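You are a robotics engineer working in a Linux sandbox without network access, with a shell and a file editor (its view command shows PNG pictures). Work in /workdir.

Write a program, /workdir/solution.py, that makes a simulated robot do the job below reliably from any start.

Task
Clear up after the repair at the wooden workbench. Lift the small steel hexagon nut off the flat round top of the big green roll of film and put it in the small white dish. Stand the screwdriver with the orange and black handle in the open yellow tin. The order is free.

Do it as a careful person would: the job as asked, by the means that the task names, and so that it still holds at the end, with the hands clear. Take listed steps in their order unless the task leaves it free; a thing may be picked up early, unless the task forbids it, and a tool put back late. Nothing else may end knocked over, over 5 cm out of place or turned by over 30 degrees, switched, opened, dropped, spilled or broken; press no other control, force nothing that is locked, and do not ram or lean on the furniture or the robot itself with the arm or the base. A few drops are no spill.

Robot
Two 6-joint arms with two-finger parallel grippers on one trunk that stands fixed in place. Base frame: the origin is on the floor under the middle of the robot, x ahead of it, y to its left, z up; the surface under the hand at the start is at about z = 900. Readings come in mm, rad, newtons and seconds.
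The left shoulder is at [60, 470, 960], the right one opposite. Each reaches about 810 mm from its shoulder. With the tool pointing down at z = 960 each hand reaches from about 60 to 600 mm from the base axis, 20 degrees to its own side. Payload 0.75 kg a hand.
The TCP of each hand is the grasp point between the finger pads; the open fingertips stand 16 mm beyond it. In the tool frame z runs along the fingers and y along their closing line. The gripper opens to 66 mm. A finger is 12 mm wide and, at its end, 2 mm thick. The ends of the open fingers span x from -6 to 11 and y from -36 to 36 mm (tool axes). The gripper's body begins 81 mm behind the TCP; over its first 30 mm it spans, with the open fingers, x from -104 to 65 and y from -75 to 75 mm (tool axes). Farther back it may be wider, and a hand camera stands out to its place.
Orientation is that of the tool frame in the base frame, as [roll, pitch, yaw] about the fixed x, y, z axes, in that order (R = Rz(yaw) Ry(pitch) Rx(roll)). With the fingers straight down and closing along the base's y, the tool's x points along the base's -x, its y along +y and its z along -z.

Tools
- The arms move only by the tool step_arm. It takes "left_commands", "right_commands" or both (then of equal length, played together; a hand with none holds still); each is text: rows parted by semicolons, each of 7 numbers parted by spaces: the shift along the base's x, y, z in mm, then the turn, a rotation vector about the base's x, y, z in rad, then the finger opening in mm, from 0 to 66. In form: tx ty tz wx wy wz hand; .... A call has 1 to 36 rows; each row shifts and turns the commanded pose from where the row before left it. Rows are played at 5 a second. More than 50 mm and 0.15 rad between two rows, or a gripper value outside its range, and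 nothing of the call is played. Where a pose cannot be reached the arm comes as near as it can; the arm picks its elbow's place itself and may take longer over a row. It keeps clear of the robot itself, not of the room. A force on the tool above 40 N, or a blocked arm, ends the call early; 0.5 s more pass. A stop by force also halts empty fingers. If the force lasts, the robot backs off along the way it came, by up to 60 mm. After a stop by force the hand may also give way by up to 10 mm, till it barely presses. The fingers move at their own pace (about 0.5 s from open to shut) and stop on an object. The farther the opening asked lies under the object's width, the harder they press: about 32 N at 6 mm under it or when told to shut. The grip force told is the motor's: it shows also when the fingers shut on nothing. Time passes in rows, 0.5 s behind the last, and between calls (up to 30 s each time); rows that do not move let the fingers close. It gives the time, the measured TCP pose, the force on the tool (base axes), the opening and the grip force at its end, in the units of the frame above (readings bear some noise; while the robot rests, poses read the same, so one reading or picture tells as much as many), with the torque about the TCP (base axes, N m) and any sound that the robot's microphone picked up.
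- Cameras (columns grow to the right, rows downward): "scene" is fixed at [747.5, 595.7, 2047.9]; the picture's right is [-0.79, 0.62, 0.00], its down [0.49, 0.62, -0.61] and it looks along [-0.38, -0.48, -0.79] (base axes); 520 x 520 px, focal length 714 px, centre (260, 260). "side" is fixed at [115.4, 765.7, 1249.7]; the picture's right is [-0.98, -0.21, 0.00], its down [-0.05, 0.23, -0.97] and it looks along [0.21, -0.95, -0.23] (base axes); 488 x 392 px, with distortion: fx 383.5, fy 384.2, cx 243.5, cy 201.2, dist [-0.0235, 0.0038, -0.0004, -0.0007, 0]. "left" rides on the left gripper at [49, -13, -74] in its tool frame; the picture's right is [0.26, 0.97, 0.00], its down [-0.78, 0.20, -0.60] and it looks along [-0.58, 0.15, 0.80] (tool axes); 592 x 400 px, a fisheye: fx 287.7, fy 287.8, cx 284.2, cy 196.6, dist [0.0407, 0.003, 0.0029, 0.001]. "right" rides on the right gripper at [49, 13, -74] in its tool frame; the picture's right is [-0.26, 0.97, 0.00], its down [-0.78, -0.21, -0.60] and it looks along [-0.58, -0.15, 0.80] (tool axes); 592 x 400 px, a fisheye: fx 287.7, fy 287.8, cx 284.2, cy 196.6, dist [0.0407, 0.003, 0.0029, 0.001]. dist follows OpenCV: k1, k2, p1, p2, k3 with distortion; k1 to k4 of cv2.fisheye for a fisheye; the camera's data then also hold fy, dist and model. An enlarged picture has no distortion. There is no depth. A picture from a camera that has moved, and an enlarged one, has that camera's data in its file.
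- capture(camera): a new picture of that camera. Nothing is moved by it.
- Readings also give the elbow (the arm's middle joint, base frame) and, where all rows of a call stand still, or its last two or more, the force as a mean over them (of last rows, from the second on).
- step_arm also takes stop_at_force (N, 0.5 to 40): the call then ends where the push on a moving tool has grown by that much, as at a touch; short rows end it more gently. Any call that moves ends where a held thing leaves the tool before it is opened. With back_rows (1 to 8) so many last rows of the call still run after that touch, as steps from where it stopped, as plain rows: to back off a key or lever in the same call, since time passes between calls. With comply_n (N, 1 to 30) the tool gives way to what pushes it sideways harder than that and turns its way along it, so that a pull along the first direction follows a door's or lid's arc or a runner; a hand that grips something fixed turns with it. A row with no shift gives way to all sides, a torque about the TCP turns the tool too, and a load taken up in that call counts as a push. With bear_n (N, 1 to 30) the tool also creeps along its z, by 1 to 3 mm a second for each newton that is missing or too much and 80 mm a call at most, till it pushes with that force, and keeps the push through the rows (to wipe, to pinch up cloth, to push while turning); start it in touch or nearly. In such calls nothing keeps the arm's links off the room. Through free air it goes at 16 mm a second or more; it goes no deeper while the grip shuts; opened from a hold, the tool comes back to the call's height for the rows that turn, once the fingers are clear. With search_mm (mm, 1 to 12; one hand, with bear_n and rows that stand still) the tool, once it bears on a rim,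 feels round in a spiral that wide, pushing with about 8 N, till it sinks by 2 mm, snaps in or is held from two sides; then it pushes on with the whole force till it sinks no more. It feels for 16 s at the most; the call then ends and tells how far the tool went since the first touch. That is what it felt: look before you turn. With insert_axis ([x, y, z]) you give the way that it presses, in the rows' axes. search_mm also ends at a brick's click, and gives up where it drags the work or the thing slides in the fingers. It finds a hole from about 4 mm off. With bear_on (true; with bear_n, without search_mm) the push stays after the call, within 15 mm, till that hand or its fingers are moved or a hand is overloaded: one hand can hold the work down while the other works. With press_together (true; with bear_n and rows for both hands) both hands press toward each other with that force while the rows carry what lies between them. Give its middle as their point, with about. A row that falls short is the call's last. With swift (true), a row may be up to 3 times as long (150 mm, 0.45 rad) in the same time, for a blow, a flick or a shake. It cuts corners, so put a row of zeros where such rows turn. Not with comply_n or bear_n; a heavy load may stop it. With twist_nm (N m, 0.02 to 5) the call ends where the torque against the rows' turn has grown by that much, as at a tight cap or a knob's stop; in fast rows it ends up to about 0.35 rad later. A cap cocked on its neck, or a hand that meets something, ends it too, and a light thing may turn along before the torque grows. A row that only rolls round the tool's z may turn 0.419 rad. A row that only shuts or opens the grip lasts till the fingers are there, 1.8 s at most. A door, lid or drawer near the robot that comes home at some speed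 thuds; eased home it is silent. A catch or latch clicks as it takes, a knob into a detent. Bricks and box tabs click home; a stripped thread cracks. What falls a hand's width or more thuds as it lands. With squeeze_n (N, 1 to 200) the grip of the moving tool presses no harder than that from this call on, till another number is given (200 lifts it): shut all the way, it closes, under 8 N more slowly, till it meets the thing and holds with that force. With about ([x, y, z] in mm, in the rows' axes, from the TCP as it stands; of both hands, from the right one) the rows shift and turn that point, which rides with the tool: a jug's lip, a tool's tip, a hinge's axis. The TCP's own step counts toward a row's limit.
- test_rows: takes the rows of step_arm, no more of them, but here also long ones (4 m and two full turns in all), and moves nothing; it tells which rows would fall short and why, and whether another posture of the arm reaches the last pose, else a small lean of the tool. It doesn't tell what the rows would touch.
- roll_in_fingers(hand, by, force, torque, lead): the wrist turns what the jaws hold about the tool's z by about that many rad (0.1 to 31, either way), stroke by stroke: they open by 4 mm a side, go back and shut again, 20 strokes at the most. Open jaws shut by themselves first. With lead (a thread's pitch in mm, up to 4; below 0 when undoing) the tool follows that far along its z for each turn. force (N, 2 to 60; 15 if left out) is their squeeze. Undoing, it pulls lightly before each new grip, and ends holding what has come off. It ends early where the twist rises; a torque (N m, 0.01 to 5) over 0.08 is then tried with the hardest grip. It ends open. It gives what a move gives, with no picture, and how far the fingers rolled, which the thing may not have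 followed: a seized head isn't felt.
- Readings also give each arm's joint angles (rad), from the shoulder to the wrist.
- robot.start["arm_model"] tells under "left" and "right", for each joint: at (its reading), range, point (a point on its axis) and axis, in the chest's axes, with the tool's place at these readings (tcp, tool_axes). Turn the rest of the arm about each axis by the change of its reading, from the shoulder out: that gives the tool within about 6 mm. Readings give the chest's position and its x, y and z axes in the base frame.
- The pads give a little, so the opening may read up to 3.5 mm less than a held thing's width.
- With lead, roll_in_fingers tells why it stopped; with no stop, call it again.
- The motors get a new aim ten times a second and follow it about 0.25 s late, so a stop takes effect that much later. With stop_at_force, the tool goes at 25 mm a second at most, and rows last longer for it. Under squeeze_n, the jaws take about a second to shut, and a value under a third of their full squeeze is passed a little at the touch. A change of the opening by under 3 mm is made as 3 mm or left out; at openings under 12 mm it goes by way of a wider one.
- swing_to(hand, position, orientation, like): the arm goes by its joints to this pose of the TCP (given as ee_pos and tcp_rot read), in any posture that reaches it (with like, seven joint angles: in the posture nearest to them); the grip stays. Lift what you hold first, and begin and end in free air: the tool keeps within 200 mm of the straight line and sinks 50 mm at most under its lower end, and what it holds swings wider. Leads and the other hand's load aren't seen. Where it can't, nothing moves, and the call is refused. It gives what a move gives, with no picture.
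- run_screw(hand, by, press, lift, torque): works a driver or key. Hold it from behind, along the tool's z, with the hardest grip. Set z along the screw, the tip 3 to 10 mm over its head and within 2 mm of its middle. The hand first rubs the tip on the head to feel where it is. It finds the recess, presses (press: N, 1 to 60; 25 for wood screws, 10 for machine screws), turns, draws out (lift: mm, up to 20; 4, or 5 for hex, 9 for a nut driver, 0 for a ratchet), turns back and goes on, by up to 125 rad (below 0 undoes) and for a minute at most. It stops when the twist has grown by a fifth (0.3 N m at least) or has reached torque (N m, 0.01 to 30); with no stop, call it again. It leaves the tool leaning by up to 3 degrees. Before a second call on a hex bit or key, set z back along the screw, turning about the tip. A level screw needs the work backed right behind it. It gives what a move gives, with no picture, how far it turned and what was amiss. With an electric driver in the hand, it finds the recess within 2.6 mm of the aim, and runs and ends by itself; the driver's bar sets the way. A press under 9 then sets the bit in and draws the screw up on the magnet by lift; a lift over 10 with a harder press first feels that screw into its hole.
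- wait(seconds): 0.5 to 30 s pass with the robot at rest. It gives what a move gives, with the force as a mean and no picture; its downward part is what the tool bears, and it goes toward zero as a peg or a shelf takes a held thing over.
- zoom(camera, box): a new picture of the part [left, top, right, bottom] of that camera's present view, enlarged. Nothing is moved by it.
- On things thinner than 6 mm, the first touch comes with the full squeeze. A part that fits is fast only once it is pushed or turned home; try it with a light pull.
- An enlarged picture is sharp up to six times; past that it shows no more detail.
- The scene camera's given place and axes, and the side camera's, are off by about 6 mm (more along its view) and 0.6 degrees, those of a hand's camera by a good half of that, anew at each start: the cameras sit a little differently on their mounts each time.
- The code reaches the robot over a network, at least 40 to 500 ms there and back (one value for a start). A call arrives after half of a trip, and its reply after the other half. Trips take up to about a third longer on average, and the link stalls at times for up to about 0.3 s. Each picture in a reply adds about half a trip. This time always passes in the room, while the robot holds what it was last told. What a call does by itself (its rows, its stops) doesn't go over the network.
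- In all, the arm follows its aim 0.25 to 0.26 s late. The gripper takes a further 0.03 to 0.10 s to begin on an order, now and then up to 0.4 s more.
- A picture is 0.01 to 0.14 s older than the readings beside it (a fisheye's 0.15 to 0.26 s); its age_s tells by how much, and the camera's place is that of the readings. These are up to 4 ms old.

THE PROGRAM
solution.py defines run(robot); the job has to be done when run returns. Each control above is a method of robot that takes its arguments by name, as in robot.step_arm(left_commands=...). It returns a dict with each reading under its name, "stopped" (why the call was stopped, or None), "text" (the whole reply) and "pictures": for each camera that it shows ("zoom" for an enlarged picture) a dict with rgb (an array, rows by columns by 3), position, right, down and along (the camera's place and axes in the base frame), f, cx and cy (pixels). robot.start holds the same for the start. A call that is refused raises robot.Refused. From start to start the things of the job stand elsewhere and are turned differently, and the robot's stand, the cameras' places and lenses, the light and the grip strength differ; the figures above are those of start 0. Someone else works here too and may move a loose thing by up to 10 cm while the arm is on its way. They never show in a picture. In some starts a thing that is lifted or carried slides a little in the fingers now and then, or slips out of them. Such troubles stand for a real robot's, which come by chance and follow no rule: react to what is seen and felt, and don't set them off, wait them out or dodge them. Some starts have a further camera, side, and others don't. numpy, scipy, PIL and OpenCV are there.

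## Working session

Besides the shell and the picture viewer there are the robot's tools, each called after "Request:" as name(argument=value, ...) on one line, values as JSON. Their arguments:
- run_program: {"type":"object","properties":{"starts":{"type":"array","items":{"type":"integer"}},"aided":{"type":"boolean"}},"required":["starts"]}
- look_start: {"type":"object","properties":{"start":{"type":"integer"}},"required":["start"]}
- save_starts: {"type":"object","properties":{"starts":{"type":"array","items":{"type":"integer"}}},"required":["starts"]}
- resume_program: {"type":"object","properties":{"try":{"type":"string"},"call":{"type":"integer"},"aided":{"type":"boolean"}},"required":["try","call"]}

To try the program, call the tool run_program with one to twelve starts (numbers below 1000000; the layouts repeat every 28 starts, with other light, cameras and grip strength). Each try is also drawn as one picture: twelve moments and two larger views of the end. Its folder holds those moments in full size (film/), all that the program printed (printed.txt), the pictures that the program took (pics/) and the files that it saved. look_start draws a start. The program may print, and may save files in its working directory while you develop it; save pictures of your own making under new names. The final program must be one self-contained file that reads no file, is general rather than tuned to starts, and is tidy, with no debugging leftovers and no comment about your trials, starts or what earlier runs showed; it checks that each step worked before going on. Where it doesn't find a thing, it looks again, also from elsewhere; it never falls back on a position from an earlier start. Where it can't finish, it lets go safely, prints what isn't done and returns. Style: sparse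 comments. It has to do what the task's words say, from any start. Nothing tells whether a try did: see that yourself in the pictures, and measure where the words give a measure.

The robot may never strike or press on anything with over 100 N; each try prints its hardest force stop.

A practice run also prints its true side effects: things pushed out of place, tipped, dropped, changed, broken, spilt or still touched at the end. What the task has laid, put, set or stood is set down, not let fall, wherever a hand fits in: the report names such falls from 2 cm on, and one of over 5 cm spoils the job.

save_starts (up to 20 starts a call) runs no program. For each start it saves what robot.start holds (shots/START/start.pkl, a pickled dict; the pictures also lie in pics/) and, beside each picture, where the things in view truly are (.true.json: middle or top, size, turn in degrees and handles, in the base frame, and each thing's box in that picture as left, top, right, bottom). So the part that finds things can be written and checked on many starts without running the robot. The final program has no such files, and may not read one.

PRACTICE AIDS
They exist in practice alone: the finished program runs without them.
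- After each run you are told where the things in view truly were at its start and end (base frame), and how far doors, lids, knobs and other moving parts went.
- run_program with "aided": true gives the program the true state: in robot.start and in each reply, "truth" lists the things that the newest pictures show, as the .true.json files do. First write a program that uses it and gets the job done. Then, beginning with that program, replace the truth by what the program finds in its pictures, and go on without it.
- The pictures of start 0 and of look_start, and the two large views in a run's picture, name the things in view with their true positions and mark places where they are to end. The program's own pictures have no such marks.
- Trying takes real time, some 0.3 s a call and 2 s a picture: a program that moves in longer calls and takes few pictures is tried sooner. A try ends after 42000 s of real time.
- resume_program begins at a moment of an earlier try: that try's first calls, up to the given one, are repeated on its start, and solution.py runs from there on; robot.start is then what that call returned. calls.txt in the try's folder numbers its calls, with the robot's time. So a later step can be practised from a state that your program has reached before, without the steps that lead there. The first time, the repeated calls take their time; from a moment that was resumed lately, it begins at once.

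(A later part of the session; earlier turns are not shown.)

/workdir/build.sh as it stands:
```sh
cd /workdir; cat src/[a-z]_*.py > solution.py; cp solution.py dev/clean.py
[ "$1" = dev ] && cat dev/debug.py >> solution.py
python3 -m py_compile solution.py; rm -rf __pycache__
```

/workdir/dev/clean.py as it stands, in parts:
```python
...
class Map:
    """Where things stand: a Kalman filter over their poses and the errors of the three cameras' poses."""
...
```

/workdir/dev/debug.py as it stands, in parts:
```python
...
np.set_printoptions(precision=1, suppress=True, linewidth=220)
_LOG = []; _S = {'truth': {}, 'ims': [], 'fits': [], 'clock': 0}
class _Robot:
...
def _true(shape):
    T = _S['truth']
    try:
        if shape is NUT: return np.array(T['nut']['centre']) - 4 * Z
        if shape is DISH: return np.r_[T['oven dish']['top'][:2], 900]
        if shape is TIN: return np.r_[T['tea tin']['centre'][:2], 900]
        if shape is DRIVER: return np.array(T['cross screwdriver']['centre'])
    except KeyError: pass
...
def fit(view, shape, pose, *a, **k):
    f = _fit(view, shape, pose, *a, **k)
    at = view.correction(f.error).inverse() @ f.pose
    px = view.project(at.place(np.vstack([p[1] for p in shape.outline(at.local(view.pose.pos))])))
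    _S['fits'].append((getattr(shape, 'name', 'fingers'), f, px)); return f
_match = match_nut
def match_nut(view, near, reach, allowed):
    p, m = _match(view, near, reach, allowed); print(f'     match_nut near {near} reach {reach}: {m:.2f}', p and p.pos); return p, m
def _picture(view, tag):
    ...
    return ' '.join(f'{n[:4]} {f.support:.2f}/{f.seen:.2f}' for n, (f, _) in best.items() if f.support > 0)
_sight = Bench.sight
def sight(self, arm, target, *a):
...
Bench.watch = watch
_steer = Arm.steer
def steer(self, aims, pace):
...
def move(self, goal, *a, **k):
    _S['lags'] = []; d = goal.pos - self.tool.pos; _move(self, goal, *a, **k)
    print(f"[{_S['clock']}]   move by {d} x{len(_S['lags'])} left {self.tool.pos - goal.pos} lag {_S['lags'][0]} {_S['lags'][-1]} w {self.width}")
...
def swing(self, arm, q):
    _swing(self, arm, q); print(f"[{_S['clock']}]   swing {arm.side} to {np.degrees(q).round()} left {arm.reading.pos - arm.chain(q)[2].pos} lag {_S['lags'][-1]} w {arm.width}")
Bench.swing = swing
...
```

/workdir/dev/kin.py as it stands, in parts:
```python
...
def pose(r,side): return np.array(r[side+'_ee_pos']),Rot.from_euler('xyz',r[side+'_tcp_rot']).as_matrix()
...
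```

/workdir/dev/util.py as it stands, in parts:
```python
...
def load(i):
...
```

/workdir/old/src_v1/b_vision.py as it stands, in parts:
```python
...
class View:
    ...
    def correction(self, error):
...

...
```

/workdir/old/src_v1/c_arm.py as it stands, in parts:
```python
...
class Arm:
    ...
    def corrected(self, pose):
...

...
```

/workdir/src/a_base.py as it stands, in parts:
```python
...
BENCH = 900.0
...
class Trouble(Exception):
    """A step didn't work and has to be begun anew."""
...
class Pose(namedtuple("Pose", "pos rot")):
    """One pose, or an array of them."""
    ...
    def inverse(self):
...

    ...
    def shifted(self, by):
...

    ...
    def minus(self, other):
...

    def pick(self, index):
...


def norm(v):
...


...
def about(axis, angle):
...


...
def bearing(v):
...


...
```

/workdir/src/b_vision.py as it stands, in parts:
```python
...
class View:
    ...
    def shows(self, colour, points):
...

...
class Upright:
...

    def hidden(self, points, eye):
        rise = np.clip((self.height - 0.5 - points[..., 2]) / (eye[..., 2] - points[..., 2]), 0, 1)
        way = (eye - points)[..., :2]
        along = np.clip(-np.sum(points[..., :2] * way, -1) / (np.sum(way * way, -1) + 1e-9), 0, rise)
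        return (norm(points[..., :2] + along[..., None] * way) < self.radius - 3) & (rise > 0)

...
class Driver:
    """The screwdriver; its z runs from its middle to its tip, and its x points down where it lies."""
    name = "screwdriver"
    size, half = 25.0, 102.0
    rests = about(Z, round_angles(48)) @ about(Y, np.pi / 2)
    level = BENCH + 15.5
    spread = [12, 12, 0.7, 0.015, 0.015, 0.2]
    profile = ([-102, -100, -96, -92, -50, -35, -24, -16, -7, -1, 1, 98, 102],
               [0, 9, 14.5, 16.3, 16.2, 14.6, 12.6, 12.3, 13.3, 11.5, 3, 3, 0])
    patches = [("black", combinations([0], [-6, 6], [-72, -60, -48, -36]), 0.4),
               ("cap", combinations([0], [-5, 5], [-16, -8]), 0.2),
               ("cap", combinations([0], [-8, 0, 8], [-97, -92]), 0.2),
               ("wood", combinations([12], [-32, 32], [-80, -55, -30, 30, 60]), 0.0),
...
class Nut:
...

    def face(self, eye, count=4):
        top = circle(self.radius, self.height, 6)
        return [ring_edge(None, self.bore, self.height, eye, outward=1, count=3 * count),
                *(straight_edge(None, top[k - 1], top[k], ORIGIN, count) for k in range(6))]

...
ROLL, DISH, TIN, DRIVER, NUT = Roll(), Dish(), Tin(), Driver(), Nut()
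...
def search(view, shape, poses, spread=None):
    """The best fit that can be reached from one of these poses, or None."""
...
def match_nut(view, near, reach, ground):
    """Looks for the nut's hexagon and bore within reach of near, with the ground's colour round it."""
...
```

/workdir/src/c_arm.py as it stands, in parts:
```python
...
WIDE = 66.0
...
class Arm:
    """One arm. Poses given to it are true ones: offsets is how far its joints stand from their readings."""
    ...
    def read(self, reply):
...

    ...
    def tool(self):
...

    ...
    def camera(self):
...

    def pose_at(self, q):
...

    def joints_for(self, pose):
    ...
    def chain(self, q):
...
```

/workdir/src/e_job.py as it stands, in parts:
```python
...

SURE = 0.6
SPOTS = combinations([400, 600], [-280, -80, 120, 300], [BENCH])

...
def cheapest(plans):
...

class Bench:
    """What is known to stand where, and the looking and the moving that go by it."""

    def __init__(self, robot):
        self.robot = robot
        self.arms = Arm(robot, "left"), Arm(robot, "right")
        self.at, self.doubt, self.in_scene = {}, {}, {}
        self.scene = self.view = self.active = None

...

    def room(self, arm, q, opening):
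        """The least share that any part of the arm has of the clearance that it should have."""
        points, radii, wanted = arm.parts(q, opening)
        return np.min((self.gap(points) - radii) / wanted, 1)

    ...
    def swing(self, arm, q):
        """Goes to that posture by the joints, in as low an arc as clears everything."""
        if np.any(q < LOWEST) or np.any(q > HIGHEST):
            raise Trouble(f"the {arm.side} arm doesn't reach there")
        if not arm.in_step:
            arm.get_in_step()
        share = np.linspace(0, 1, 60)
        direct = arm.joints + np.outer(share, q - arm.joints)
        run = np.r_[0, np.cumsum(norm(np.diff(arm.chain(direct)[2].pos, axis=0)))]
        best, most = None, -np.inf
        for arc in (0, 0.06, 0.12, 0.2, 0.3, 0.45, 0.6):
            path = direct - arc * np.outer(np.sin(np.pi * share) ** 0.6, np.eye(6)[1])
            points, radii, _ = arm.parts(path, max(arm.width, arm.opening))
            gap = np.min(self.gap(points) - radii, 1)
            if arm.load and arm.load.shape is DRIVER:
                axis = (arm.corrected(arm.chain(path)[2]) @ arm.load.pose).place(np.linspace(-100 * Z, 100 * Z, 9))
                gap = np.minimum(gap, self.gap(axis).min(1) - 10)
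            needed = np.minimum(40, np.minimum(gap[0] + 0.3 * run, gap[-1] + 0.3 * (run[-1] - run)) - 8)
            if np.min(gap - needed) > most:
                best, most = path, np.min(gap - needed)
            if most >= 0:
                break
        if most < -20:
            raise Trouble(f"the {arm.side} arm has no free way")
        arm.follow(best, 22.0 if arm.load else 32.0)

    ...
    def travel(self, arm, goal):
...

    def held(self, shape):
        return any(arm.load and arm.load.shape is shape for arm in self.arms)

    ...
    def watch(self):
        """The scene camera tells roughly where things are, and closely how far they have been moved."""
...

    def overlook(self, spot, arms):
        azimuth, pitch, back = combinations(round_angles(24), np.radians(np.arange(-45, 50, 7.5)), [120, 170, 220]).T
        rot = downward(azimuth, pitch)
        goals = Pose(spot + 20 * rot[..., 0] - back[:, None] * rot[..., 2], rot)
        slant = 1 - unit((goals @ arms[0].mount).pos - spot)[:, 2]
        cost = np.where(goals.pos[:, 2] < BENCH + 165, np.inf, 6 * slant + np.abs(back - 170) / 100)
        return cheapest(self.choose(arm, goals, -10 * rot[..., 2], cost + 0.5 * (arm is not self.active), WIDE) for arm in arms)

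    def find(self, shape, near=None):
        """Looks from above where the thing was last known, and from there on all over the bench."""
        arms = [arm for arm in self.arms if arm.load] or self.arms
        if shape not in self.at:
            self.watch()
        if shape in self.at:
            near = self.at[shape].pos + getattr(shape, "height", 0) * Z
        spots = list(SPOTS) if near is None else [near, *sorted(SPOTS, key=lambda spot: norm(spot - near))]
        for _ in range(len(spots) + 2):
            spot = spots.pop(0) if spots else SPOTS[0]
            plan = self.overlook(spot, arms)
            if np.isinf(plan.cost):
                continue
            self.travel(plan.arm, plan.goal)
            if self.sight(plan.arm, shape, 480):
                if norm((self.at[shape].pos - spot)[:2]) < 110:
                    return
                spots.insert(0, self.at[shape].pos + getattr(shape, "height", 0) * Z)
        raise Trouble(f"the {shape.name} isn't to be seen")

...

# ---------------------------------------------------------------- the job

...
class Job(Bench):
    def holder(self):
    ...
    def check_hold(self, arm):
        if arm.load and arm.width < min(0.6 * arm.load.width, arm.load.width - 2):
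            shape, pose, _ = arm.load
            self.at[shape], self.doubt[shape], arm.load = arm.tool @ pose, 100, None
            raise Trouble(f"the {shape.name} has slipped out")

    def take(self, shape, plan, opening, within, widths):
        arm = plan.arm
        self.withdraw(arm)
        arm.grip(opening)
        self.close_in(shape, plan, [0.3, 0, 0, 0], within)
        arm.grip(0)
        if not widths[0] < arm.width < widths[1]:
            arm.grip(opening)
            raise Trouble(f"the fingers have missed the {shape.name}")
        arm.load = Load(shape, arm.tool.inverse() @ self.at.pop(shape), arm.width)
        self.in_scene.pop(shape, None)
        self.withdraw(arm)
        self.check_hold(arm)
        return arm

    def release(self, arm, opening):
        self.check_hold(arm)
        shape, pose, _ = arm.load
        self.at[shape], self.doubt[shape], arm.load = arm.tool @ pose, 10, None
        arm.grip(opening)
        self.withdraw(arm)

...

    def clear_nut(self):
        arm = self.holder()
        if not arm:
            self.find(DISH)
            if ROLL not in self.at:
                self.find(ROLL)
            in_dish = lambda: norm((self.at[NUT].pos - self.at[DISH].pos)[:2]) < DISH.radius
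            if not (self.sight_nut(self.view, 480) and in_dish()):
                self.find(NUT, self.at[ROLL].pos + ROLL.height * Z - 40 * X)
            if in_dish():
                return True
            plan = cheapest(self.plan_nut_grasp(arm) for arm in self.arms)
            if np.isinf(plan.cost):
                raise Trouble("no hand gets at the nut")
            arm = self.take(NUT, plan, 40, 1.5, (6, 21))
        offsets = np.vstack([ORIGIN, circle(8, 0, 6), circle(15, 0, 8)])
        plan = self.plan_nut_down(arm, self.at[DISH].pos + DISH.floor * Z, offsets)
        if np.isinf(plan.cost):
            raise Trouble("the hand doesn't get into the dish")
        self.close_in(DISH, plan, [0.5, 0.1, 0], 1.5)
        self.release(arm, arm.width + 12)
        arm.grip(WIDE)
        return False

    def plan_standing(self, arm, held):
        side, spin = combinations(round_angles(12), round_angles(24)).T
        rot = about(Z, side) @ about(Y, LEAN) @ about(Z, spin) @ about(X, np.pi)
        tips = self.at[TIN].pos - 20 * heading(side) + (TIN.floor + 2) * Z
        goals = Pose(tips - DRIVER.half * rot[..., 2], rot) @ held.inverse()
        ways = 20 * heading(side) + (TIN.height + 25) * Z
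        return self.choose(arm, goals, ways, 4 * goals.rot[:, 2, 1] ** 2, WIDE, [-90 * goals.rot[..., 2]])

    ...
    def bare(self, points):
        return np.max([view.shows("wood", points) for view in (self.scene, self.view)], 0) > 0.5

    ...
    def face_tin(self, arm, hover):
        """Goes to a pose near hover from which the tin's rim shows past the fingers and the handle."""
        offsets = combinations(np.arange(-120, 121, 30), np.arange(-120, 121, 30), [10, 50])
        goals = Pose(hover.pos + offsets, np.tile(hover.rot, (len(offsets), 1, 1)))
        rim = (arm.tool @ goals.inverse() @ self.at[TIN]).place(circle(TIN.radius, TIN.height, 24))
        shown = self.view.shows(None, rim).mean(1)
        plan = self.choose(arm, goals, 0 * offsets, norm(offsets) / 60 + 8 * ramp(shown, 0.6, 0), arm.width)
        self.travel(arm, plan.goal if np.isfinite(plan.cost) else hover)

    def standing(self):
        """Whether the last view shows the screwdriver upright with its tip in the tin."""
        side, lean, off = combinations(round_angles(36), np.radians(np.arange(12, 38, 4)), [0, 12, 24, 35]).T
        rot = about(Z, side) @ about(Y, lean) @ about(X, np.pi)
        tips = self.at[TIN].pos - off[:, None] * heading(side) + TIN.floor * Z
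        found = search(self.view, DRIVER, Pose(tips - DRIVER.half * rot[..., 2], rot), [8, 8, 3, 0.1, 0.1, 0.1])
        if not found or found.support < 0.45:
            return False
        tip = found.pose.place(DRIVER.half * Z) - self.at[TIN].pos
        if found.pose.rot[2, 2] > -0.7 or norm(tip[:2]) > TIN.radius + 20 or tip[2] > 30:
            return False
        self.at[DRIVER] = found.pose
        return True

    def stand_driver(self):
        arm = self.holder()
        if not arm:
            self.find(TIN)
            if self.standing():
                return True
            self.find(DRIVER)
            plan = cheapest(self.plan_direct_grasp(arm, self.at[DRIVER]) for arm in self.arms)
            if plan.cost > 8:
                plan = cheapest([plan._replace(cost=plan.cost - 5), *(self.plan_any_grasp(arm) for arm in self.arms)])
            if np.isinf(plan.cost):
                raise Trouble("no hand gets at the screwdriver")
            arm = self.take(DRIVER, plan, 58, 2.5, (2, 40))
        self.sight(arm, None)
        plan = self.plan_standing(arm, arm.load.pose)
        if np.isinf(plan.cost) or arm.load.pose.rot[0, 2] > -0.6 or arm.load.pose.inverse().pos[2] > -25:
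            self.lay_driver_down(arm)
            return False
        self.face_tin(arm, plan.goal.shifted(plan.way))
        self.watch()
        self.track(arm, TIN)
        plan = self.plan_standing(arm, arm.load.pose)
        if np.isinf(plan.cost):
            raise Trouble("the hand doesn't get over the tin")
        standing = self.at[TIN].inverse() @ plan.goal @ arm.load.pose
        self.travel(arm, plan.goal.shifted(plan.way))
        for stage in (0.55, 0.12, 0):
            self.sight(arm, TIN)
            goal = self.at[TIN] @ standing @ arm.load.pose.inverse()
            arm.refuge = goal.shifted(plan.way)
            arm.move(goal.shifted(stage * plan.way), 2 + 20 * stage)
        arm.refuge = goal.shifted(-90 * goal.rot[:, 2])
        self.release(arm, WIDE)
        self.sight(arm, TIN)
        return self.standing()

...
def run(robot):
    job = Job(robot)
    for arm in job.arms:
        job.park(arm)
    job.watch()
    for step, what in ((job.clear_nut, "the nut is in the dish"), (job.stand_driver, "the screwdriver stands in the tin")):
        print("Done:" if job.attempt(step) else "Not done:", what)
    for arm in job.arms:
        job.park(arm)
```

```bash
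cd /workdir && python3 - <<'EOF'
s=open('src/e_job.py').read()
a=s.index('# ---------------------------------------------------------------- the job')
bench,job=s[:a],s[a:]
bench=bench.replace("SURE = 0.6\n","")
i=bench.index('class Bench:'); j=bench.index('    def room(self')
bench=bench[:i]+'''class Bench(Map):
    """The moving and the looking that go by the map."""
    active = None

'''+bench[j:]
bench=bench.replace("arm.chain(direct)[2].pos","arm.pose_at(direct).pos").replace("(arm.corrected(arm.chain(path)[2]) @ arm.load.pose)","(arm.pose_at(path) @ arm.load.pose)")
i=bench.index('    def held(self'); j=bench.index('    def overlook(self')
bench=bench[:i]+bench[j:]
i=bench.index('    def find(self')
bench=bench[:i].replace("BENCH + 165","BENCH + 185")+'''    def find(self, shape, shows=None, near=None):
        """Looks from above where the thing was last known, and from there on all over the bench."""
        arms = [arm for arm in self.arms if arm.load] or self.arms
        self.sight(self.scene, shape)
        near = self.top(shape) if shape in self.at else near
        spots = list(SPOTS) if near is None else [near, *sorted(SPOTS, key=lambda spot: norm(spot - near))]
        for _ in range(len(spots) + 2):
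            spot = spots.pop(0) if spots else SPOTS[0]
            plan = self.overlook(spot, arms)
            if np.isinf(plan.cost):
                continue
            self.travel(plan.arm, plan.goal)
            if self.sight(plan.arm, shape) or shows and shows(plan.arm):
                if norm((self.top(shape) - spot)[:2]) < 110:
                    return
                spots.insert(0, self.top(shape))
        raise Trouble(f"the {shape.name} isn't to be seen")

    def top(self, shape):
        return self.at[shape].pos + shape.height * Z

    def track(self, arm, shape):
        before = self.at[shape]
        self.sight(self.scene)
        if not (self.sight(arm, shape) or shape is NUT and self.sight_nut(arm, self.at[NUT].pos, 15, None)):
            raise Trouble(f"the {shape.name} isn't where it was")
        change = self.at[shape].minus(before)
        if norm(change[:3]) > 30 or norm(change[3:]) > 0.35:
            raise Trouble(f"the {shape.name} has been moved")

    def close_in(self, shape, plan, stages, within):
        """Comes to the plan's goal by stages, looking at the thing again before each."""
        arm, grip = plan.arm, self.at[shape].inverse() @ plan.goal
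        self.travel(arm, plan.goal.shifted(plan.way))
        for stage in stages:
            self.track(arm, shape)
            goal = self.at[shape] @ grip
            if self.room(arm, arm.joints_for(goal.pick(None)), arm.width)[0] < 0.1:
                raise Trouble(f"there is no longer room at the {shape.name}")
            arm.refuge = goal.shifted(plan.way)
            if stage == 0 and norm(goal.pos - arm.tool.pos) < 1.5 * within:
                return
            arm.move(goal.shifted(stage * plan.way), within * (1 + 10 * stage))


'''
open('src/e_bench.py','w').write(bench)

job=job.replace('''            shape, pose, _ = arm.load
            self.at[shape], self.doubt[shape], arm.load = arm.tool @ pose, 100, None
            raise Trouble(f"the {shape.name} has slipped out")
''','''            shape, pose, _ = arm.load
            self.put(shape, shape.fallen(arm.tool @ pose))
            arm.load = None
            raise Trouble(f"the {shape.name} has slipped out")
''')
job=job.replace("        self.in_scene.pop(shape, None)\n","")
job=job.replace('''        shape, pose, _ = arm.load
        self.at[shape], self.doubt[shape], arm.load = arm.tool @ pose, 10, None
        arm.grip(opening)
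''','''        shape, pose, _ = arm.load
        if standing:
            self.placed[shape] = arm.tool @ pose
        else:
            self.put(shape, shape.fallen(arm.tool @ pose))
        arm.load = None
        arm.grip(opening)
''').replace("def release(self, arm, opening):","def release(self, arm, opening, standing=False):")
i=job.index('    def clear_nut'); j=job.index("            plan = cheapest(self.plan_nut_grasp")
job=job[:i]+'''    def nut_in_dish(self, arm):
        return self.sight_nut(arm, self.at[DISH].pos + DISH.floor * Z, 30, None)

    def nut_shows(self, arm):
        eye, ahead = arm.camera.pos, arm.camera.rot[:, 2]
        below = np.r_[(eye + ahead * (eye[2] - BENCH) / max(-ahead[2], 0.7))[:2], BENCH]
        return self.sight_nut(arm, self.top(ROLL), 96, "pale") or self.sight_nut(arm, below, 220, "wood")

    def clear_nut(self):
        arm = self.holder()
        if not arm:
            self.find(DISH)
            if self.nut_in_dish(self.active):
                return True
            if ROLL not in self.at:
                self.find(ROLL)
            self.find(NUT, self.nut_shows, self.top(ROLL) - 40 * X)
'''+job[j:]
job=job.replace("for view in (self.scene, self.view)], 0)","for view in self.views.values()], 0)")
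job=job.replace("shown = self.view.shows(None, rim)","shown = self.views[arm].shows(None, rim)")
job=job.replace('''    def standing(self):
        """Whether the last view''','''    def standing(self, arm):
        """Whether the hand's last view''').replace("search(self.view, DRIVER","search(self.views[arm], DRIVER").replace("        self.at[DRIVER] = found.pose\n","        self.at.pop(DRIVER, None)\n        self.placed[DRIVER] = found.pose\n")
job=job.replace("            if self.standing():","            if self.standing(self.active):").replace("return self.standing()","return self.standing(arm)")
job=job.replace("self.sight(arm, None)","self.sight(arm)").replace("        self.watch()\n","").replace("    job.watch()\n","    job.sight(job.scene)\n")
job=job.replace("self.release(arm, WIDE)","self.release(arm, WIDE, standing=True)")
job=job.replace("(TIN.floor + 2) * Z","(TIN.floor + 4) * Z").replace("2 + 20 * stage","3.5 + 20 * stage")
open('src/f_job.py','w').write(job+'\n')

p='src/b_vision.py'; s=open(p).read()
s=s.replace("    size, half = 25.0, 102.0\n","    size, half, height = 25.0, 102.0, 16.0\n")
s=s.replace("""    def hidden(self, points, eye):
        return np.False_
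""","""    def fallen(self, pose):
        return Pose(np.r_[pose.pos[:2], self.level], about(Z, bearing(pose.rot[:, 2])) @ self.rests[0])

    def hidden(self, points, eye):
        return np.False_
""")
s=s.replace("""    def face(self, eye""","""    def fallen(self, pose):
        return Pose(np.r_[pose.pos[:2], BENCH], np.eye(3))

    def face(self, eye""")
open(p,'w').write(s)

p='dev/debug.py'; s=open(p).read()
s=s.replace("    at = view.correction(f.error).inverse() @ f.pose\n","    at = f.pose\n")
i=s.index('_sight = Bench.sight'); j=s.index('_steer = Arm.steer')
s=s[:i]+'''_sight = Map.sight
def sight(self, eye, target=None):
    _S['fits'] = []; r = None; side = getattr(eye, 'side', 'scene'); load = eye.load and (eye.load.shape.name, tuple(eye.load.pose))
    before = {k.name: tuple(v) for k, v in self.at.items()}
    try: r = _sight(self, eye, target); return r
    finally:
        n = target.name if target else '-'; view = self.views[eye]
        e = dict(picture=view.picture, side=side, target=n, truth=dict(_S['truth']), before=before, at={k.name: tuple(v) for k, v in self.at.items()}, camera=tuple(eye.camera), load=load, doubt=view.doubt, free=view.free > .5)
        if side != 'scene': e.update(reading=tuple(eye.chain(eye.joints)[2]), mount=tuple(eye.mount), width=eye.width, offsets=eye.offsets)
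        _LOG.append(e)
        errs = ' '.join(f'{k.name[:3]}{(self.at[k].pos - _true(k))[:2]}' for k in self.at if _true(k) is not None) if _S['truth'] else ' '.join(f'{k.name[:3]}{v.pos[:2].round()}' for k, v in self.at.items())
        print(f"[{_S['clock']}] #{len(_S['ims'])} {side} {n} {r} |", _picture(view, n), '|', errs, *(('| dq', np.degrees(eye.offsets), 'tcp', eye.tool.pos) if side != 'scene' else ()))
        if eye.load and eye.load.shape is DRIVER:
            p = eye.load.pose; t = _true(DRIVER); print('     load s', p.inverse().pos, 'axis', (p.rot[:, 2] * 100).round(), 'err', '' if t is None else (eye.tool @ p).pos - t)
Map.sight = sight
_sn = Map.sight_nut
def sight_nut(self, arm, *a):
    _S['fits'] = []; r = _sn(self, arm, *a)
    for n, f, px in _S['fits']:
        t = _true(NUT); print(f'     nut fit {f.support:.2f}/{f.seen:.2f} at', self.at[NUT].pos if r else None, 'err', self.at[NUT].pos - t if r and t is not None else '', 'tcp', arm.tool.pos)
        im = _S['ims'][-1]
        for u in px.astype(int):
            if 0 <= u[0] < 592 and 0 <= u[1] < 400: im[u[1], u[0]] = (0, 0, 255)
    return r
Map.sight_nut = sight_nut
_put = Map.put
def put(self, shape, pose):
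    if shape in self.at: print('     MOVED', shape.name, self.at[shape].pos, '->', pose.pos)
    _put(self, shape, pose)
Map.put = put
_standing = Job.standing
def standing(self, arm):
    _S['fits'] = []; r = _standing(self, arm); print('     standing', r, [f'{f.support:.2f}/{f.seen:.2f}' for _, f, _ in _S['fits']], self.placed[DRIVER].rot[:, 2] * 100 if r else ''); return r
Job.standing = standing
'''+s[j:]
s=s.replace("arm.reading.pos - arm.chain(q)[2].pos","arm.tool.pos - arm.pose_at(q).pos")
s=s.replace("def match_nut(view, near, reach, allowed):\n    p, m = _match(view, near, reach, allowed); print(f'     match_nut near {near} reach {reach}: {m:.2f}', p and p.pos)","def match_nut(view, near, reach, allowed):\n    p, m = _match(view, near, reach, allowed); print(f'     match_nut reach {reach}: {m:.2f}', p and p.pos)")
# keep the tool's reply short: the full log goes to a file
s=s.replace("_LOG = [];","_OUT = open('log.txt', 'w', buffering=1); _print = print\ndef print(*a):\n    _print(*a, file=_OUT)\n    if a and str(a[0]).lstrip().startswith(('Done', 'Not done', 'Trying', 'STOP', 'TEXT', 'Trace', 'cpu', 'MOVED', 'the ')): _print(*a)\n_LOG = [];")
open(p,'w').write(s)
EOF
rm src/e_job.py; sh build.sh dev
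```

```text
(no output)
```

Request:
run_program(starts=[1,3], aided=true)

```text
start 1: the program ran to its end; ended at 21 s after 16 calls; force stops 0; side effects: none; picture: runs/016_start1/film.png
truly, at the start (base frame, mm): nut middle [485.0, 143.0, 1034.0], turned -90.0 degrees; oven dish top [305.0, 165.0, 904.0], turned 139.0 degrees; cross screwdriver middle [397.0, -33.0, 915.0], turned 173.0 degrees; tea tin middle [497.0, -211.0, 952.0], turned -66.0 degrees; drying dish middle [305.0, 165.0, 915.0], turned 139.0 degrees; hex key middle [450.0, -337.0, 902.0], turned -70.0 degrees; scrubbing brush middle [367.0, -700.0, 942.0], turned 0.0 degrees; rubber mallet middle [450.0, -487.0, 929.0], turned 0.0 degrees; film roll middle [550.0, 143.0, 965.0], turned -90.0 degrees; seal jaw middle [650.0, -457.0, 920.0], turned -96.0 degrees; pull wheel middle [650.0, -590.0, 930.0], turned -96.0 degrees
truly, at the end (base frame, mm): nut middle [510.0, 197.0, 1034.0], turned -88.0 degrees; oven dish top [305.0, 165.0, 904.0], turned 139.0 degrees; cross screwdriver middle [397.0, -33.0, 915.0], turned 173.0 degrees; tea tin middle [497.0, -211.0, 952.0], turned -66.0 degrees; film roll middle [550.0, 143.0, 965.0], turned -90.0 degrees; drying dish middle [305.0, 165.0, 915.0], turned 139.0 degrees; hex key middle [450.0, -337.0, 902.0], turned -70.0 degrees; scrubbing brush middle [367.0, -700.0, 942.0], turned 0.0 degrees; rubber mallet middle [450.0, -487.0, 929.0], turned 0.0 degrees; seal jaw middle [650.0, -457.0, 920.0], turned -96.0 degrees; pull wheel middle [650.0, -590.0, 930.0], turned -96.0 degrees
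Traceback (most recent call last):
  File "solution.py", line 1169, in attempt
    if step():
       ~~~~^^
  File "solution.py", line 1037, in clear_nut
    arm = self.take(NUT, plan, 40, 1.5, (6, 21))
  File "solution.py", line 1288, in take
    print(f"take {shape.name} {plan.arm.side} cost {plan.cost:.1f} z {(plan.goal.rot[:, 2] * 100).round()} x {(plan.goal.rot[:, 0] * 100).round()} rel {(self.at[shape].inverse() @ plan.goal).pos}"); return _take(self, shape, plan, *a)
                                                                                                                                                                                                              ~~~~~^^^^^^^^^^^^^^^^^^^^^^^
  File "solution.py", line 980, in take
    self.close_in(shape, plan, [0.3, 0, 0, 0], within)
    ~~~~~~~~~~~~~^^^^^^^^^^^^^^^^^^^^^^^^^^^^^^^^^^^^^
  File "solution.py", line 933, in close_in
    self.track(arm, shape)
    ~~~~~~~~~~^^^^^^^^^^^^
  File "solution.py", line 923, in track
    raise Trouble(f"the {shape.name} isn't where it was")
<run_path>.Trouble: the nut isn't where it was

During handling of the above exception, another exception occurred:

Traceback (most recent call last):
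  File "solution.py", line 1293, in run
    try: _run(_Robot(robot))
         ~~~~^^^^^^^^^^^^^^^
  File "solution.py", line 1182, in run
    print("Done:" if job.attempt(step) else "Not done:", what)
                     ~~~~~~~~~~~^^^^^^
  File "solution.py", line 1171, in attempt
    except (Trouble, self.robot.Refused) as why:
                     ^^^^^^^^^^
AttributeError: 'Job' object has no attribute 'robot'. Did you mean: 'room'?

cpu 1 clock 20.7

start 3: the program ran to its end; ended at 101 s after 84 calls; force stops 0; side effects: none; picture: runs/016_start3/film.png
truly, at the start (base frame, mm): nut middle [433.0, 180.0, 1034.0], turned -90.0 degrees; oven dish top [289.0, 183.0, 904.0], turned -111.0 degrees; cross screwdriver middle [304.0, -26.0, 915.0], turned -75.0 degrees; tea tin middle [532.0, -89.0, 952.0], turned 11.0 degrees; drying dish middle [289.0, 183.0, 915.0], turned -111.0 degrees; rubber mallet middle [398.0, -450.0, 929.0], turned 0.0 degrees; hex key middle [398.0, -300.0, 902.0], turned -70.0 degrees; scrubbing brush middle [367.0, -700.0, 942.0], turned 0.0 degrees; film roll middle [498.0, 180.0, 965.0], turned -90.0 degrees; seal jaw middle [598.0, -420.0, 920.0], turned -96.0 degrees; pull wheel middle [650.0, -590.0, 930.0], turned -96.0 degrees
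truly, at the end (base frame, mm): nut middle [290.0, 184.0, 908.0], turned -104.0 degrees; oven dish top [289.0, 183.0, 904.0], turned -111.0 degrees; cross screwdriver middle [537.0, -74.0, 994.0], turned -120.0 degrees; tea tin middle [533.0, -87.0, 952.0], turned 10.0 degrees; rubber mallet middle [398.0, -450.0, 929.0], turned 0.0 degrees; hex key middle [398.0, -300.0, 902.0], turned -70.0 degrees; scrubbing brush middle [367.0, -700.0, 942.0], turned 0.0 degrees; seal jaw middle [598.0, -420.0, 920.0], turned -96.0 degrees; drying dish middle [289.0, 183.0, 915.0], turned -111.0 degrees; film roll middle [498.0, 180.0, 965.0], turned -90.0 degrees; pull wheel middle [650.0, -590.0, 930.0], turned -96.0 degrees
Done: the nut is in the dish
Done: the screwdriver stands in the tin
cpu 4 clock 100.6
```

```bash
cd /workdir && cat runs/016_start1/log.txt | head -30 | cut -c1-260; cat runs/016_start3/log.txt | cut -c1-260
```

```text
[4.5]   swing left to [  0. -19.  91.   0. 109.   0.] left [-2.9  1.2  8.1] lag [ 8. 22. -9. -4. 11.  9.] w 66.0
[4.5] #0 scene - False | film 0.96/1.00 tin 0.87/1.00 dish 0.98/1.00 scre 0.98/1.00 | tin[ 3.5 -1.6] dis[ 1.2 -1.1] scr[ 4.2 -2.4]
[4.5] #1 scene dish True | film 0.96/1.00 tin 0.87/1.00 scre 0.98/1.00 dish 0.98/1.00 | tin[ 3.7 -1.6] dis[ 1.3 -0.9] scr[ 4.3 -2.2]
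[10.1]   swing left to [-40.   7.  75. -15.  99. -87.] left [-0.5  5.   1.4] lag [ 6. -3. 16.  6.  9. 11.] w 66.0
[10.1] #2 left dish True | fing 0.89/1.00 film 0.88/0.16 scre 0.93/0.64 dish 1.00/1.00 | tin[4.  0.6] dis[ 2.2 -1.5] scr[4.  2.3] | dq [ 0.6 -0.4  0.7 -1.6 -1.5  0.1] tcp [ 324.6  183.7 1101.5]
     match_nut reach 30: 0.20 [300.2 192.  904. ]
[10.1] #3 scene nut False | film 0.95/1.00 tin 0.85/1.00 dish 1.00/1.00 scre 0.96/1.00 | tin[ 4.2 -0.2] dis[ 2.1 -1.6] scr[4.2 0.8]
[14.4]   swing left to [ -27.   16.   48.  -14.   91. -150.] left [-2.6  1.   1. ] lag [-2.  1. 12.  4.  8.  5.] w 66.0
[14.4] #4 left nut False | fing 0.75/1.00 film 1.00/0.78 dish 0.83/0.41 scre 0.94/1.00 | tin[ 5.7 -3.1] dis[ 2.5 -2. ] scr[ 7.5 -2.4] | dq [ 0.8 -0.9  1.8 -1.7 -2.8  1.3] tcp [ 477.6  203.5 1187.6]
     match_nut reach 96: 0.79 [ 490.4  140.6 1030. ]
     nut fit 1.00/1.00 at [ 490.9  140.6 1030. ] err [ 5.9 -2.4  0. ] tcp [ 477.6  203.4 1187.5]
take nut left cost 0.9 z [  0. -50. -87.] x [  0. -87.  50.] rel [ 4.7  8.2 15.6]
[16.1]   grip 40 -> 40.0
[18.3]   swing left to [ -23.   25.   49.  -26.   95. -119.] left [1.1 0.2 3.8] lag [-0.  0.  3.  6. -2. -5.] w 40.0
[18.3] #5 scene - False | film 0.94/0.93 tin 0.86/1.00 dish 1.00/1.00 scre 0.97/1.00 | tin[ 5.9 -3.5] dis[ 3.  -2.3] scr[ 7.5 -2.9] nut[ 6.  -2.6]
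[18.3] #6 left nut False | film 0.90/0.67 dish 0.89/0.69 scre 0.82/0.36 | tin[ 5.5 -2.9] dis[ 3.9 -2.7] scr[ 7.1 -2.2] nut[ 5.2 -2. ] | dq [ 0.8 -1.1  1.8 -1.9 -2.4  1.3] tcp [ 489.8  190.7 1119.9]
     match_nut reach 15: 0.68 [ 488.2  142.  1030. ]
     nut fit 1.00/1.00 at [ 488.4  142.1 1030. ] err [ 3.4 -0.9  0. ] tcp [ 489.6  190.9 1119.8]
[20.7]   move by [ -1.7 -27.4 -53.5] x1 left [0.4 0.8 0.3] lag [ 3. 18. -9.  4. 13. -4.] [ 3. 18. -9.  4. 13. -4.] w 40.0
[20.7] #7 scene - False | film 0.93/0.81 tin 0.87/1.00 dish 1.00/1.00 scre 0.96/1.00 | tin[ 5.  -2.6] dis[ 3.3 -2.4] scr[ 6.4 -2.2] nut[-21.6 -55. ]
[20.7] #8 left nut False | film 0.90/0.42 dish 0.70/0.50 scre 0.83/0.34 | tin[ 5.3 -2.9] dis[ 3.3 -3.2] scr[ 6.3 -2.1] nut[-21.  -55.4] | dq [ 0.8 -0.7  1.2 -2.  -2.   1.2] tcp [ 489.1  163.3 1066.9]
     match_nut reach 15: 0.24 [ 498.   153.1 1030. ]
Traceback (most recent call last):
  File "solution.py", line 1169, in attempt
    if step():
       ~~~~^^
  File "solution.py", line 1037, in clear_nut
    arm = self.take(NUT, plan, 40, 1.5, (6, 21))
  File "solution.py", line 1288, in take
    print(f"take {shape.name} {plan.arm.side} cost {plan.cost:.1f} z {(plan.goal.rot[:, 2] * 100).round()} x {(plan.goal.rot[:, 0] * 100).round()} rel {(self.at[shape].inverse() @ plan.goal).pos}"); return _take(self, shape, plan, *a)
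[4.4]   swing left to [  0. -19.  91.   0. 109.   0.] left [-2.4 -1.7  7.5] lag [-3. 21. -7. -6.  7. -5.] w 66.0
[4.4] #0 scene - False | film 0.97/1.00 tin 0.92/1.00 dish 1.00/1.00 scre 0.80/1.00 | tin[-4.9  1.4] dis[-7.2  1.1] scr[-5.3  0.2]
[4.4] #1 scene dish True | film 0.97/1.00 tin 0.95/1.00 scre 0.81/1.00 dish 1.00/1.00 | tin[-4.4  1. ] dis[-6.7  0.6] scr[-4.8 -0.2]
[9.5]   swing left to [-40.   1.  83. -15.  97. -87.] left [-1.6  2.6  2.1] lag [-1. -2. 10.  7.  8. -2.] w 66.0
[9.5] #2 left dish True | fing 0.92/1.00 film 0.96/0.36 dish 1.00/1.00 | tin[-3.  2.] dis[-4.6  3.5] scr[-3.2  1.9] | dq [-3.7 -0.6  0.9  8.9 -1.3 -3.7] tcp [ 301.8  209.6 1095. ]
     match_nut reach 30: 0.24 [261.9 175.5 904. ]
[9.5] #3 scene nut False | film 0.97/1.00 tin 0.93/1.00 dish 1.00/1.00 scre 0.82/1.00 | tin[-3.  2.] dis[-4.5  3.3] scr[-3.2  1.9]
[13.5]   swing left to [ -25.   11.   52.  -20.   98. -148.] left [-4.2  0.6 -0.2] lag [-4. -9. 31.  2. -4.  9.] w 66.0
[13.5] #4 left nut False | fing 0.67/1.00 film 0.98/0.78 dish 0.94/0.63 scre 0.79/1.00 | tin[-2.1  3.2] dis[-2.3  4.8] scr[-2.6  4.2] | dq [-3.5 -0.5  0.8  9.2 -1.2 -3.9] tcp [ 429.8  225.6 1194.4]
     match_nut reach 96: 0.69 [ 431.1  184.9 1030. ]
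     nut fit 1.00/1.00 at [ 431.1  184.9 1030. ] err [-1.9  4.9  0. ] tcp [ 429.8  225.4 1194.3]
take nut left cost 0.4 z [ -4. -26. -97.] x [-13. -96.  26.] rel [ 3.3  5.8 16.8]
[15.1]   grip 40 -> 40.0
[17.8]   swing left to [ -25.   18.   54.  -24.  103. -110.] left [ 2.4 -0.5  4. ] lag [-2.  6. -6.  6.  3. -7.] w 40.0
[17.8] #5 scene - False | film 0.97/0.94 tin 0.91/1.00 dish 1.00/1.00 scre 0.82/1.00 | tin[-1.8  3.1] dis[-2.   4.6] scr[-2.1  4. ] nut[-1.7  4.9]
[17.8] #6 left nut False | film 0.92/0.63 dish 0.96/1.00 scre 0.58/0.32 | tin[-1.4  2.5] dis[-0.9  4. ] scr[-1.6  3.6] nut[-1.3  4.3] | dq [-3.6 -0.5  0.8  9.2 -1.4 -3.9] tcp [ 437.5  210.9 1127.9]
     match_nut reach 15: 0.70 [ 431.2  184.8 1030. ]
     nut fit 1.00/1.00 at [ 431.6  184.5 1030. ] err [-1.4  4.5  0. ] tcp [ 437.5  210.7 1127.8]
[19.9]   move by [ -4.6 -13.3 -57.7] x1 left [ 1.6  1.4 -3.4] lag [  5.  46. -12.   0.  13.   5.] [  5.  46. -12.   0.  13.   5.] w 40.0
[19.9] #7 scene - False | film 0.96/0.83 tin 0.89/1.00 dish 1.00/1.00 scre 0.82/1.00 | tin[-1.4  2.4] dis[-0.9  4. ] scr[-1.5  3.5] nut[-1.4  4.6]
[19.9] #8 left nut False | film 0.78/0.41 dish 0.61/1.00 scre 0.62/0.34 | tin[-1.8  2.7] dis[-1.9  4.3] scr[-1.5  4.8] nut[-1.6  4.9] | dq [-3.5 -0.5  0.9  9.  -1.4 -3.7] tcp [ 434.2  199.1 1066.6]
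     match_nut reach 15: 0.60 [ 430.9  184.9 1030. ]
     nut fit 1.00/1.00 at [ 431.2  184.9 1030. ] err [-1.8  4.9  0. ] tcp [ 435.   199.  1066.5]
[25.5]   move by [ -3.4  -7.4 -19.6] x5 left [ 0.9 -0.4  1.9] lag [ 3. 33.  1.  2.  3.  3.] [-3. -1.  9.  3.  4. -6.] w 39.8
[25.5] #9 scene - False | film 0.95/0.78 tin 0.90/1.00 dish 1.00/1.00 scre 0.82/1.00 | tin[-1.5  2.5] dis[-1.2  4.2] scr[-1.1  4.4] nut[-1.7  4.9]
[25.5] #10 left nut False | film 0.82/0.37 dish 0.57/1.00 scre 0.59/0.38 | tin[-1.5  2.4] dis[-1.3  4.1] scr[-1.1  4.2] nut[-1.5  4.8] | dq [-3.4 -0.2  0.4  8.9 -1.1 -3.7] tcp [ 432.9  190.8 1048.9]
     match_nut reach 15: 0.65 [ 431.   184.8 1030. ]
     nut fit 1.00/1.00 at [ 431.2  184.7 1030.1] err [-1.8  4.7  0.1] tcp [ 433.1  190.9 1048.8]
[31.2]   move by [-1.8  0.4 -1.9] x5 left [-0.   0.1  2.1] lag [  0.   9. -12.  -0.  13.   3.] [  5.  -5. -13.  -5. -14.   8.] w 41.0
[31.2] #11 scene - False | film 0.96/0.78 tin 0.91/1.00 dish 1.00/1.00 scre 0.81/1.00 | tin[-1.4  2.3] dis[-1.1  4.2] scr[-1.1  4.1] nut[-1.7  4.7]
[31.2] #12 left nut False | film 0.82/0.38 dish 0.59/0.91 scre 0.63/0.42 | tin[-1.4  3.1] dis[-0.9  4.7] scr[-2.4  4.7] nut[-1.4  5.2] | dq [-3.4 -0.1  0.4  9.2 -1.1 -4. ] tcp [ 431.9  192.1 1048.4]
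     match_nut reach 15: 0.66 [ 431.6  184.7 1030.1]
     nut fit 0.89/1.00 at [ 431.8  185.4 1030.1] err [-1.2  5.4  0.1] tcp [ 431.9  192.1 1048.4]
[32.8]   grip 0 -> 15.2
[34.6]   move by [ 3.9 18.6 75.9] x1 left [ -0.9  -2.1 -20.6] lag [-4.  1. 16.  8. -1. -5.] [-4.  1. 16.  8. -1. -5.] w 15.2
[37.5]   swing left to [ -47.    1.   97.   -9.   83. -122.] left [ 2.2 -1.5  3.1] lag [ 3. 31. -6. -1.  7.  2.] w 15.2
[37.5] #13 scene - False | film 0.96/1.00 tin 0.91/1.00 dish 0.98/0.78 scre 0.82/1.00 | tin[-1.2  3.2] dis[-0.8  4.8] scr[-1.9  4.6]
[37.5] #14 left dish True | film 1.00/0.10 dish 0.75/0.88 | tin[-2.1  4.2] dis[-1.5  5.9] scr[-2.8  5.7] | dq [-3.4 -0.3  1.   9.2 -1.4 -3.9] tcp [ 289.9  192.5 1019.7]
[39.6]   move by [ -1.8   1.1 -46.6] x1 left [-0.3  0.9  3.8] lag [ 1. -2. -4.  3.  8. -1.] [ 1. -2. -4.  3.  8. -1.] w 15.2
[39.6] #15 scene - False | film 0.97/1.00 tin 0.89/1.00 dish 1.00/0.57 scre 0.82/1.00 | tin[-2.1  4.2] dis[-1.5  5.9] scr[-2.5  5.7]
[39.6] #16 left dish True | film 1.00/0.06 dish 0.74/0.76 | tin[-2.3  4.4] dis[-2.1  6.3] scr[-2.7  5.9] | dq [-3.3 -0.3  1.   9.2 -1.4 -3.9] tcp [287.9 194.8 976.6]
[41.5]   move by [ -0.4  -0.8 -39.5] x1 left [-1.2  0.9 -0.3] lag [-1. -7.  4.  5.  4. -4.] [-1. -7.  4.  5.  4. -4.] w 15.2
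[41.5] #17 scene - False | film 0.97/1.00 tin 0.90/1.00 dish 0.95/0.41 scre 0.82/1.00 | tin[-2.3  4.5] dis[-2.   6.4] scr[-2.6  5.9]
[41.5] #18 left dish True | dish 0.78/0.71 | tin[-2.4  4.5] dis[-2.3  6.5] scr[-2.6  6. ] | dq [-3.3 -0.3  1.   9.2 -1.4 -3.9] tcp [286.6 195.1 936.6]
[42.8]   move by [ 0.7 -0.9 -8.6] x1 left [ 0.2 -0.8 -0.3] lag [-2. -5.  2.  5.  3. -2.] [-2. -5.  2.  5.  3. -2.] w 15.2
[43.8]   grip 27 -> 27.2
[46.0]   move by [ 0.1  0.3 92.3] x1 left [-1.5  0.1 -3. ] lag [-2. 32. 10.  1.  2. -5.] [-2. 32. 10.  1.  2. -5.] w 27.2
[47.2]   grip 66 -> 66.0
[47.2] #19 scene dish True | film 0.97/1.00 tin 0.91/1.00 scre 0.82/1.00 dish 1.00/0.70 | tin[-2.4  4.6] dis[-2.3  6.6] scr[-2.6  6. ] nut[-2.9  5.7]
[48.9]   swing left to [ -39.  -10.   94.  -20.   86. -128.] left [-0.5  2.  -2.3] lag [-2. 28. 18.  6. -0.  8.] w 66.0
[48.9] #20 left dish True | fing 0.86/1.00 film 0.97/0.20 dish 1.00/1.00 | tin[-2.4  4.8] dis[-1.5  6.8] scr[-2.5  6.4] nut[-2.9  5.7] | dq [-3.4 -0.4  1.   9.3 -1.4 -3.7] tcp [ 286.1  216.1 1097.7]
     match_nut reach 30: 0.63 [289.5 191.3 904. ]
     nut fit 0.97/1.00 at [289.1 191.3 900. ] err [-0.9  7.3 -4. ] tcp [ 285.9  216.2 1097.5]
Done: the nut is in the dish
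[48.9] #21 scene tin True | film 0.97/1.00 dish 1.00/1.00 scre 0.82/1.00 tin 0.90/1.00 | tin[-2.9  4.8] dis[-1.8  7. ] scr[-2.9  6.4] nut[-1.   7.3]
[55.7]   swing left to [  0. -19.  91.   0. 109.   0.] left [-2.6 -1.7  1.3] lag [ -7.  20.  16.  -1.  -3. -13.] w 66.0
[63.1]   swing right to [ 24.  22.  49.  28.  84. 132.] left [-0.6 -1.6  0.8] lag [-0. 11. -5. -7. 18.  8.] w 66.0
[63.1] #22 right tin True | fing 1.00/1.00 film 1.00/0.13 dish 0.78/1.00 scre 0.75/0.79 tin 0.91/1.00 | tin[-3.4  4.8] dis[-1.1  6.2] scr[-1.2  5. ] nut[-0.5  6.6] | dq [ 1.3 -1.  -0.2 -1.7 -0.4  0.7] tcp [ 500.2 -165.5 1160.8]
     standing False ['0.11/0.78'] 
[63.1] #23 scene screwdriver True | film 0.97/1.00 tin 0.97/0.31 dish 1.00/1.00 scre 0.84/1.00 | tin[-3.3  4.6] dis[-1.3  6.3] scr[-1.5  5.1] nut[-0.6  6.6]
[65.9]   swing right to [ 54.  23.  53.  13.  96. 131.] left [1.2 2.6 3.2] lag [ -1.  17. -21.   1.  14.   6.] w 66.0
[65.9] #24 right screwdriver True | film 0.90/0.06 scre 0.87/0.90 | tin[0.2 5.4] dis[0.2 5.1] scr[1.7 3.3] nut[1.  5.5] | dq [ 1.1  0.2 -1.9 -1.3  0.2  0.3] tcp [ 313.   -38.9 1103.7]
take screwdriver right cost 0.5 z [ -5.  18. -98.] x [-26.  95.  18.] rel [ -5.3   0.  -53.6]
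[67.3]   grip 58 -> 58.0
[68.9]   swing right to [ 60.  32.  53.   9.  89. 136.] left [ 0.8 -1.3  3.5] lag [ -0.  12. -23.  -6.  20.  -1.] w 58.0
[68.9] #25 scene - False | film 0.97/1.00 tin 0.77/1.00 dish 1.00/0.67 scre 0.86/0.21 | tin[0.5 5.2] dis[0.2 5.4] scr[1.7 3.1] nut[0.9 5.7]
[68.9] #26 right screwdriver True | scre 0.74/1.00 | tin[0.3 4.8] dis[-0.   5.1] scr[1.3 3. ] nut[0.8 5.4] | dq [ 0.9 -0.2 -1.3 -1.2 -0.1  0. ] tcp [ 297.7    8.6 1023.3]
[71.5]   move by [ -5.   14.8 -72.4] x1 left [-1.4 -1.7 -1.5] lag [ -0.  10. -14.  -4.  22.  -2.] [ -0.  10. -14.  -4.  22.  -2.] w 58.0
[71.5] #27 scene - False | film 0.97/1.00 tin 0.79/1.00 dish 1.00/1.00 scre 0.79/0.18 | tin[0.4 4.6] dis[-0.1  5.1] scr[1.5 2.8] nut[0.7 5.3]
[71.5] #28 right screwdriver True | scre 0.75/1.00 | tin[0.4 4.5] dis[-0.2  5.1] scr[1.4 2.9] nut[0.7 5.4] | dq [ 0.8 -0.1 -1.2 -1.  -0.1 -0.1] tcp [292.   21.  948.1]
[73.3]   move by [ -0.5   7.6 -26.6] x1 left [-1.1  0.7  0.5] lag [  2.   7. -11.  -3.  17.   6.] [  2.   7. -11.  -3.  17.   6.] w 58.0
[73.3] #29 scene - False | film 0.97/1.00 tin 0.90/1.00 dish 1.00/1.00 scre 0.95/0.16 | tin[0.4 4.5] dis[-0.3  5.1] scr[1.5 2.7] nut[0.6 5.3]
[73.3] #30 right screwdriver True | scre 0.73/1.00 | tin[0.4 4.5] dis[-0.3  5.1] scr[1.3 2.8] nut[0.6 5.3] | dq [ 0.7 -0.1 -1.1 -0.9 -0.1 -0.2] tcp [290.8  28.7 921.5]
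[75.4]   grip 0 -> 31.6
[77.8]   move by [  5.6 -18.2  98.9] x1 left [ -1.2   1.9 -12.3] lag [ 6. 58. -7. -2. 12.  4.] [ 6. 58. -7. -2. 12.  4.] w 31.4
[77.8] #31 right - False | scre 0.70/0.88 | tin[0.4 4.5] dis[-0.3  5.1] nut[0.6 5.3] | dq [ 0.7 -0.1 -1.1 -0.9 -0.1 -0.2] tcp [ 295.1   12.8 1007.5]
     load s [ -3.2  -0.4 -53.4] axis [-99.   1. -13.] err [-0.2  3.7 -0.9]
[82.1]   swing right to [ 24.  29.  54.  70.  54. 115.] left [-1.1  2.2 -1.8] lag [  6.   6.   9. -15.  -3.   1.] w 31.4
[82.1] #32 scene - False | film 0.97/1.00 dish 1.00/1.00 | tin[0.4 4.5] dis[-0.3  5.1] nut[0.6 5.3]
[82.1] #33 right tin True | scre 0.51/0.88 film 0.91/0.15 tin 0.66/0.66 | tin[1.6 5.4] dis[0.4 5.1] nut[1.2 5.3] | dq [ 0.4 -0.3 -0.9 -1.1 -0.4 -0.7] tcp [ 558.6  -71.9 1192.8]
     load s [ -3.7  -0.4 -53.8] axis [-99.   1. -15.] err [1.1 6.5 6.5]
[83.8]   swing right to [ 28.  33.  51.  70.  51. 116.] left [ 2.6 -1.6 -3.7] lag [  0.  17.  -1. -17.  10.   8.] w 31.4
[83.8] #34 right tin True | scre 0.55/0.88 film 0.94/0.10 tin 1.00/0.31 | tin[1.7 5.3] dis[0.4 5.1] nut[1.2 5.3] | dq [ 0.5 -0.3 -0.9 -1.2 -0.4 -0.7] tcp [ 561.3  -41.9 1181.1]
     load s [ -3.8  -0.4 -53.8] axis [-99.   1. -14.] err [1.  6.6 6.3]
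[85.8]   move by [ -6.7  -6.8 -54.9] x1 left [ 2.4  2.9 -4.6] lag [  4.  58. -15. -26.   4.  22.] [  4.  58. -15. -26.   4.  22.] w 31.4
[85.8] #35 right tin True | scre 0.60/0.88 film 0.91/0.36 tin 1.00/0.29 | tin[1.  5.1] dis[0.  5.1] nut[0.9 5.3] | dq [ 0.5 -0.2 -0.8 -1.1 -0.4 -0.4] tcp [ 557.1  -45.7 1119.8]
     load s [ -3.9  -0.3 -54. ] axis [-99.   1. -13.] err [1.2 8.4 4.7]
[87.8]   move by [ -7.5 -10.8 -49.3] x1 left [-0.7 -1.6  4.5] lag [  3.  44.  -4. -16.  -2.  17.] [  3.  44.  -4. -16.  -2.  17.] w 31.4
[87.8] #36 right tin True | scre 0.66/0.88 film 0.95/0.48 dish 0.93/0.28 tin 1.00/0.29 | tin[0.5 4.9] dis[-0.2  5.1] nut[0.8 5.4] | dq [ 0.5 -0.4 -0.4 -1.1 -0.8 -0.3] tcp [ 549.   -58.7 1073. ]
     load s [ -4.1  -0.3 -53.9] axis [-99.   1. -14.] err [1.6 7.7 3.1]
[90.3]   move by [ -1.   -0.1 -18.1] x2 left [ 0.6 -0.   1.8] lag [  4.  12. -11. -16.  -4.  11.] [  4.  11. -15. -18.  -5.  10.] w 31.4
[92.4]   grip 66 -> 66.0
[94.5]   move by [-23.1 -85.3  16. ] x1 left [ 0.8  1.1 -4.6] lag [  6.  46.  -8.  -8. -10.  12.] [  6.  46.  -8.  -8. -10.  12.] w 66.0
[94.5] #37 right tin True | film 0.77/0.97 dish 0.93/0.52 tin 0.82/1.00 | tin[0.5 3. ] dis[-0.5  4.7] nut[0.8 4.8] | dq [ 0.5 -0.5 -0.  -0.9 -0.9 -0.5] tcp [ 526.1 -143.9 1068. ]
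     standing True ['0.68/1.00', '0.66/1.00', '0.66/1.00', '0.22/0.62'] [-23.4 -39.8 -88.7]
Done: the screwdriver stands in the tin
[100.6]   swing right to [  0. -19.  91.   0. 109.   0.] left [-2.2  0.5  2.6] lag [-1. 21. 11.  4. -3. -1.] w 66.0
cpu 4 clock 100.6
```

View /workdir/runs/016_start3/sheet1.jpg

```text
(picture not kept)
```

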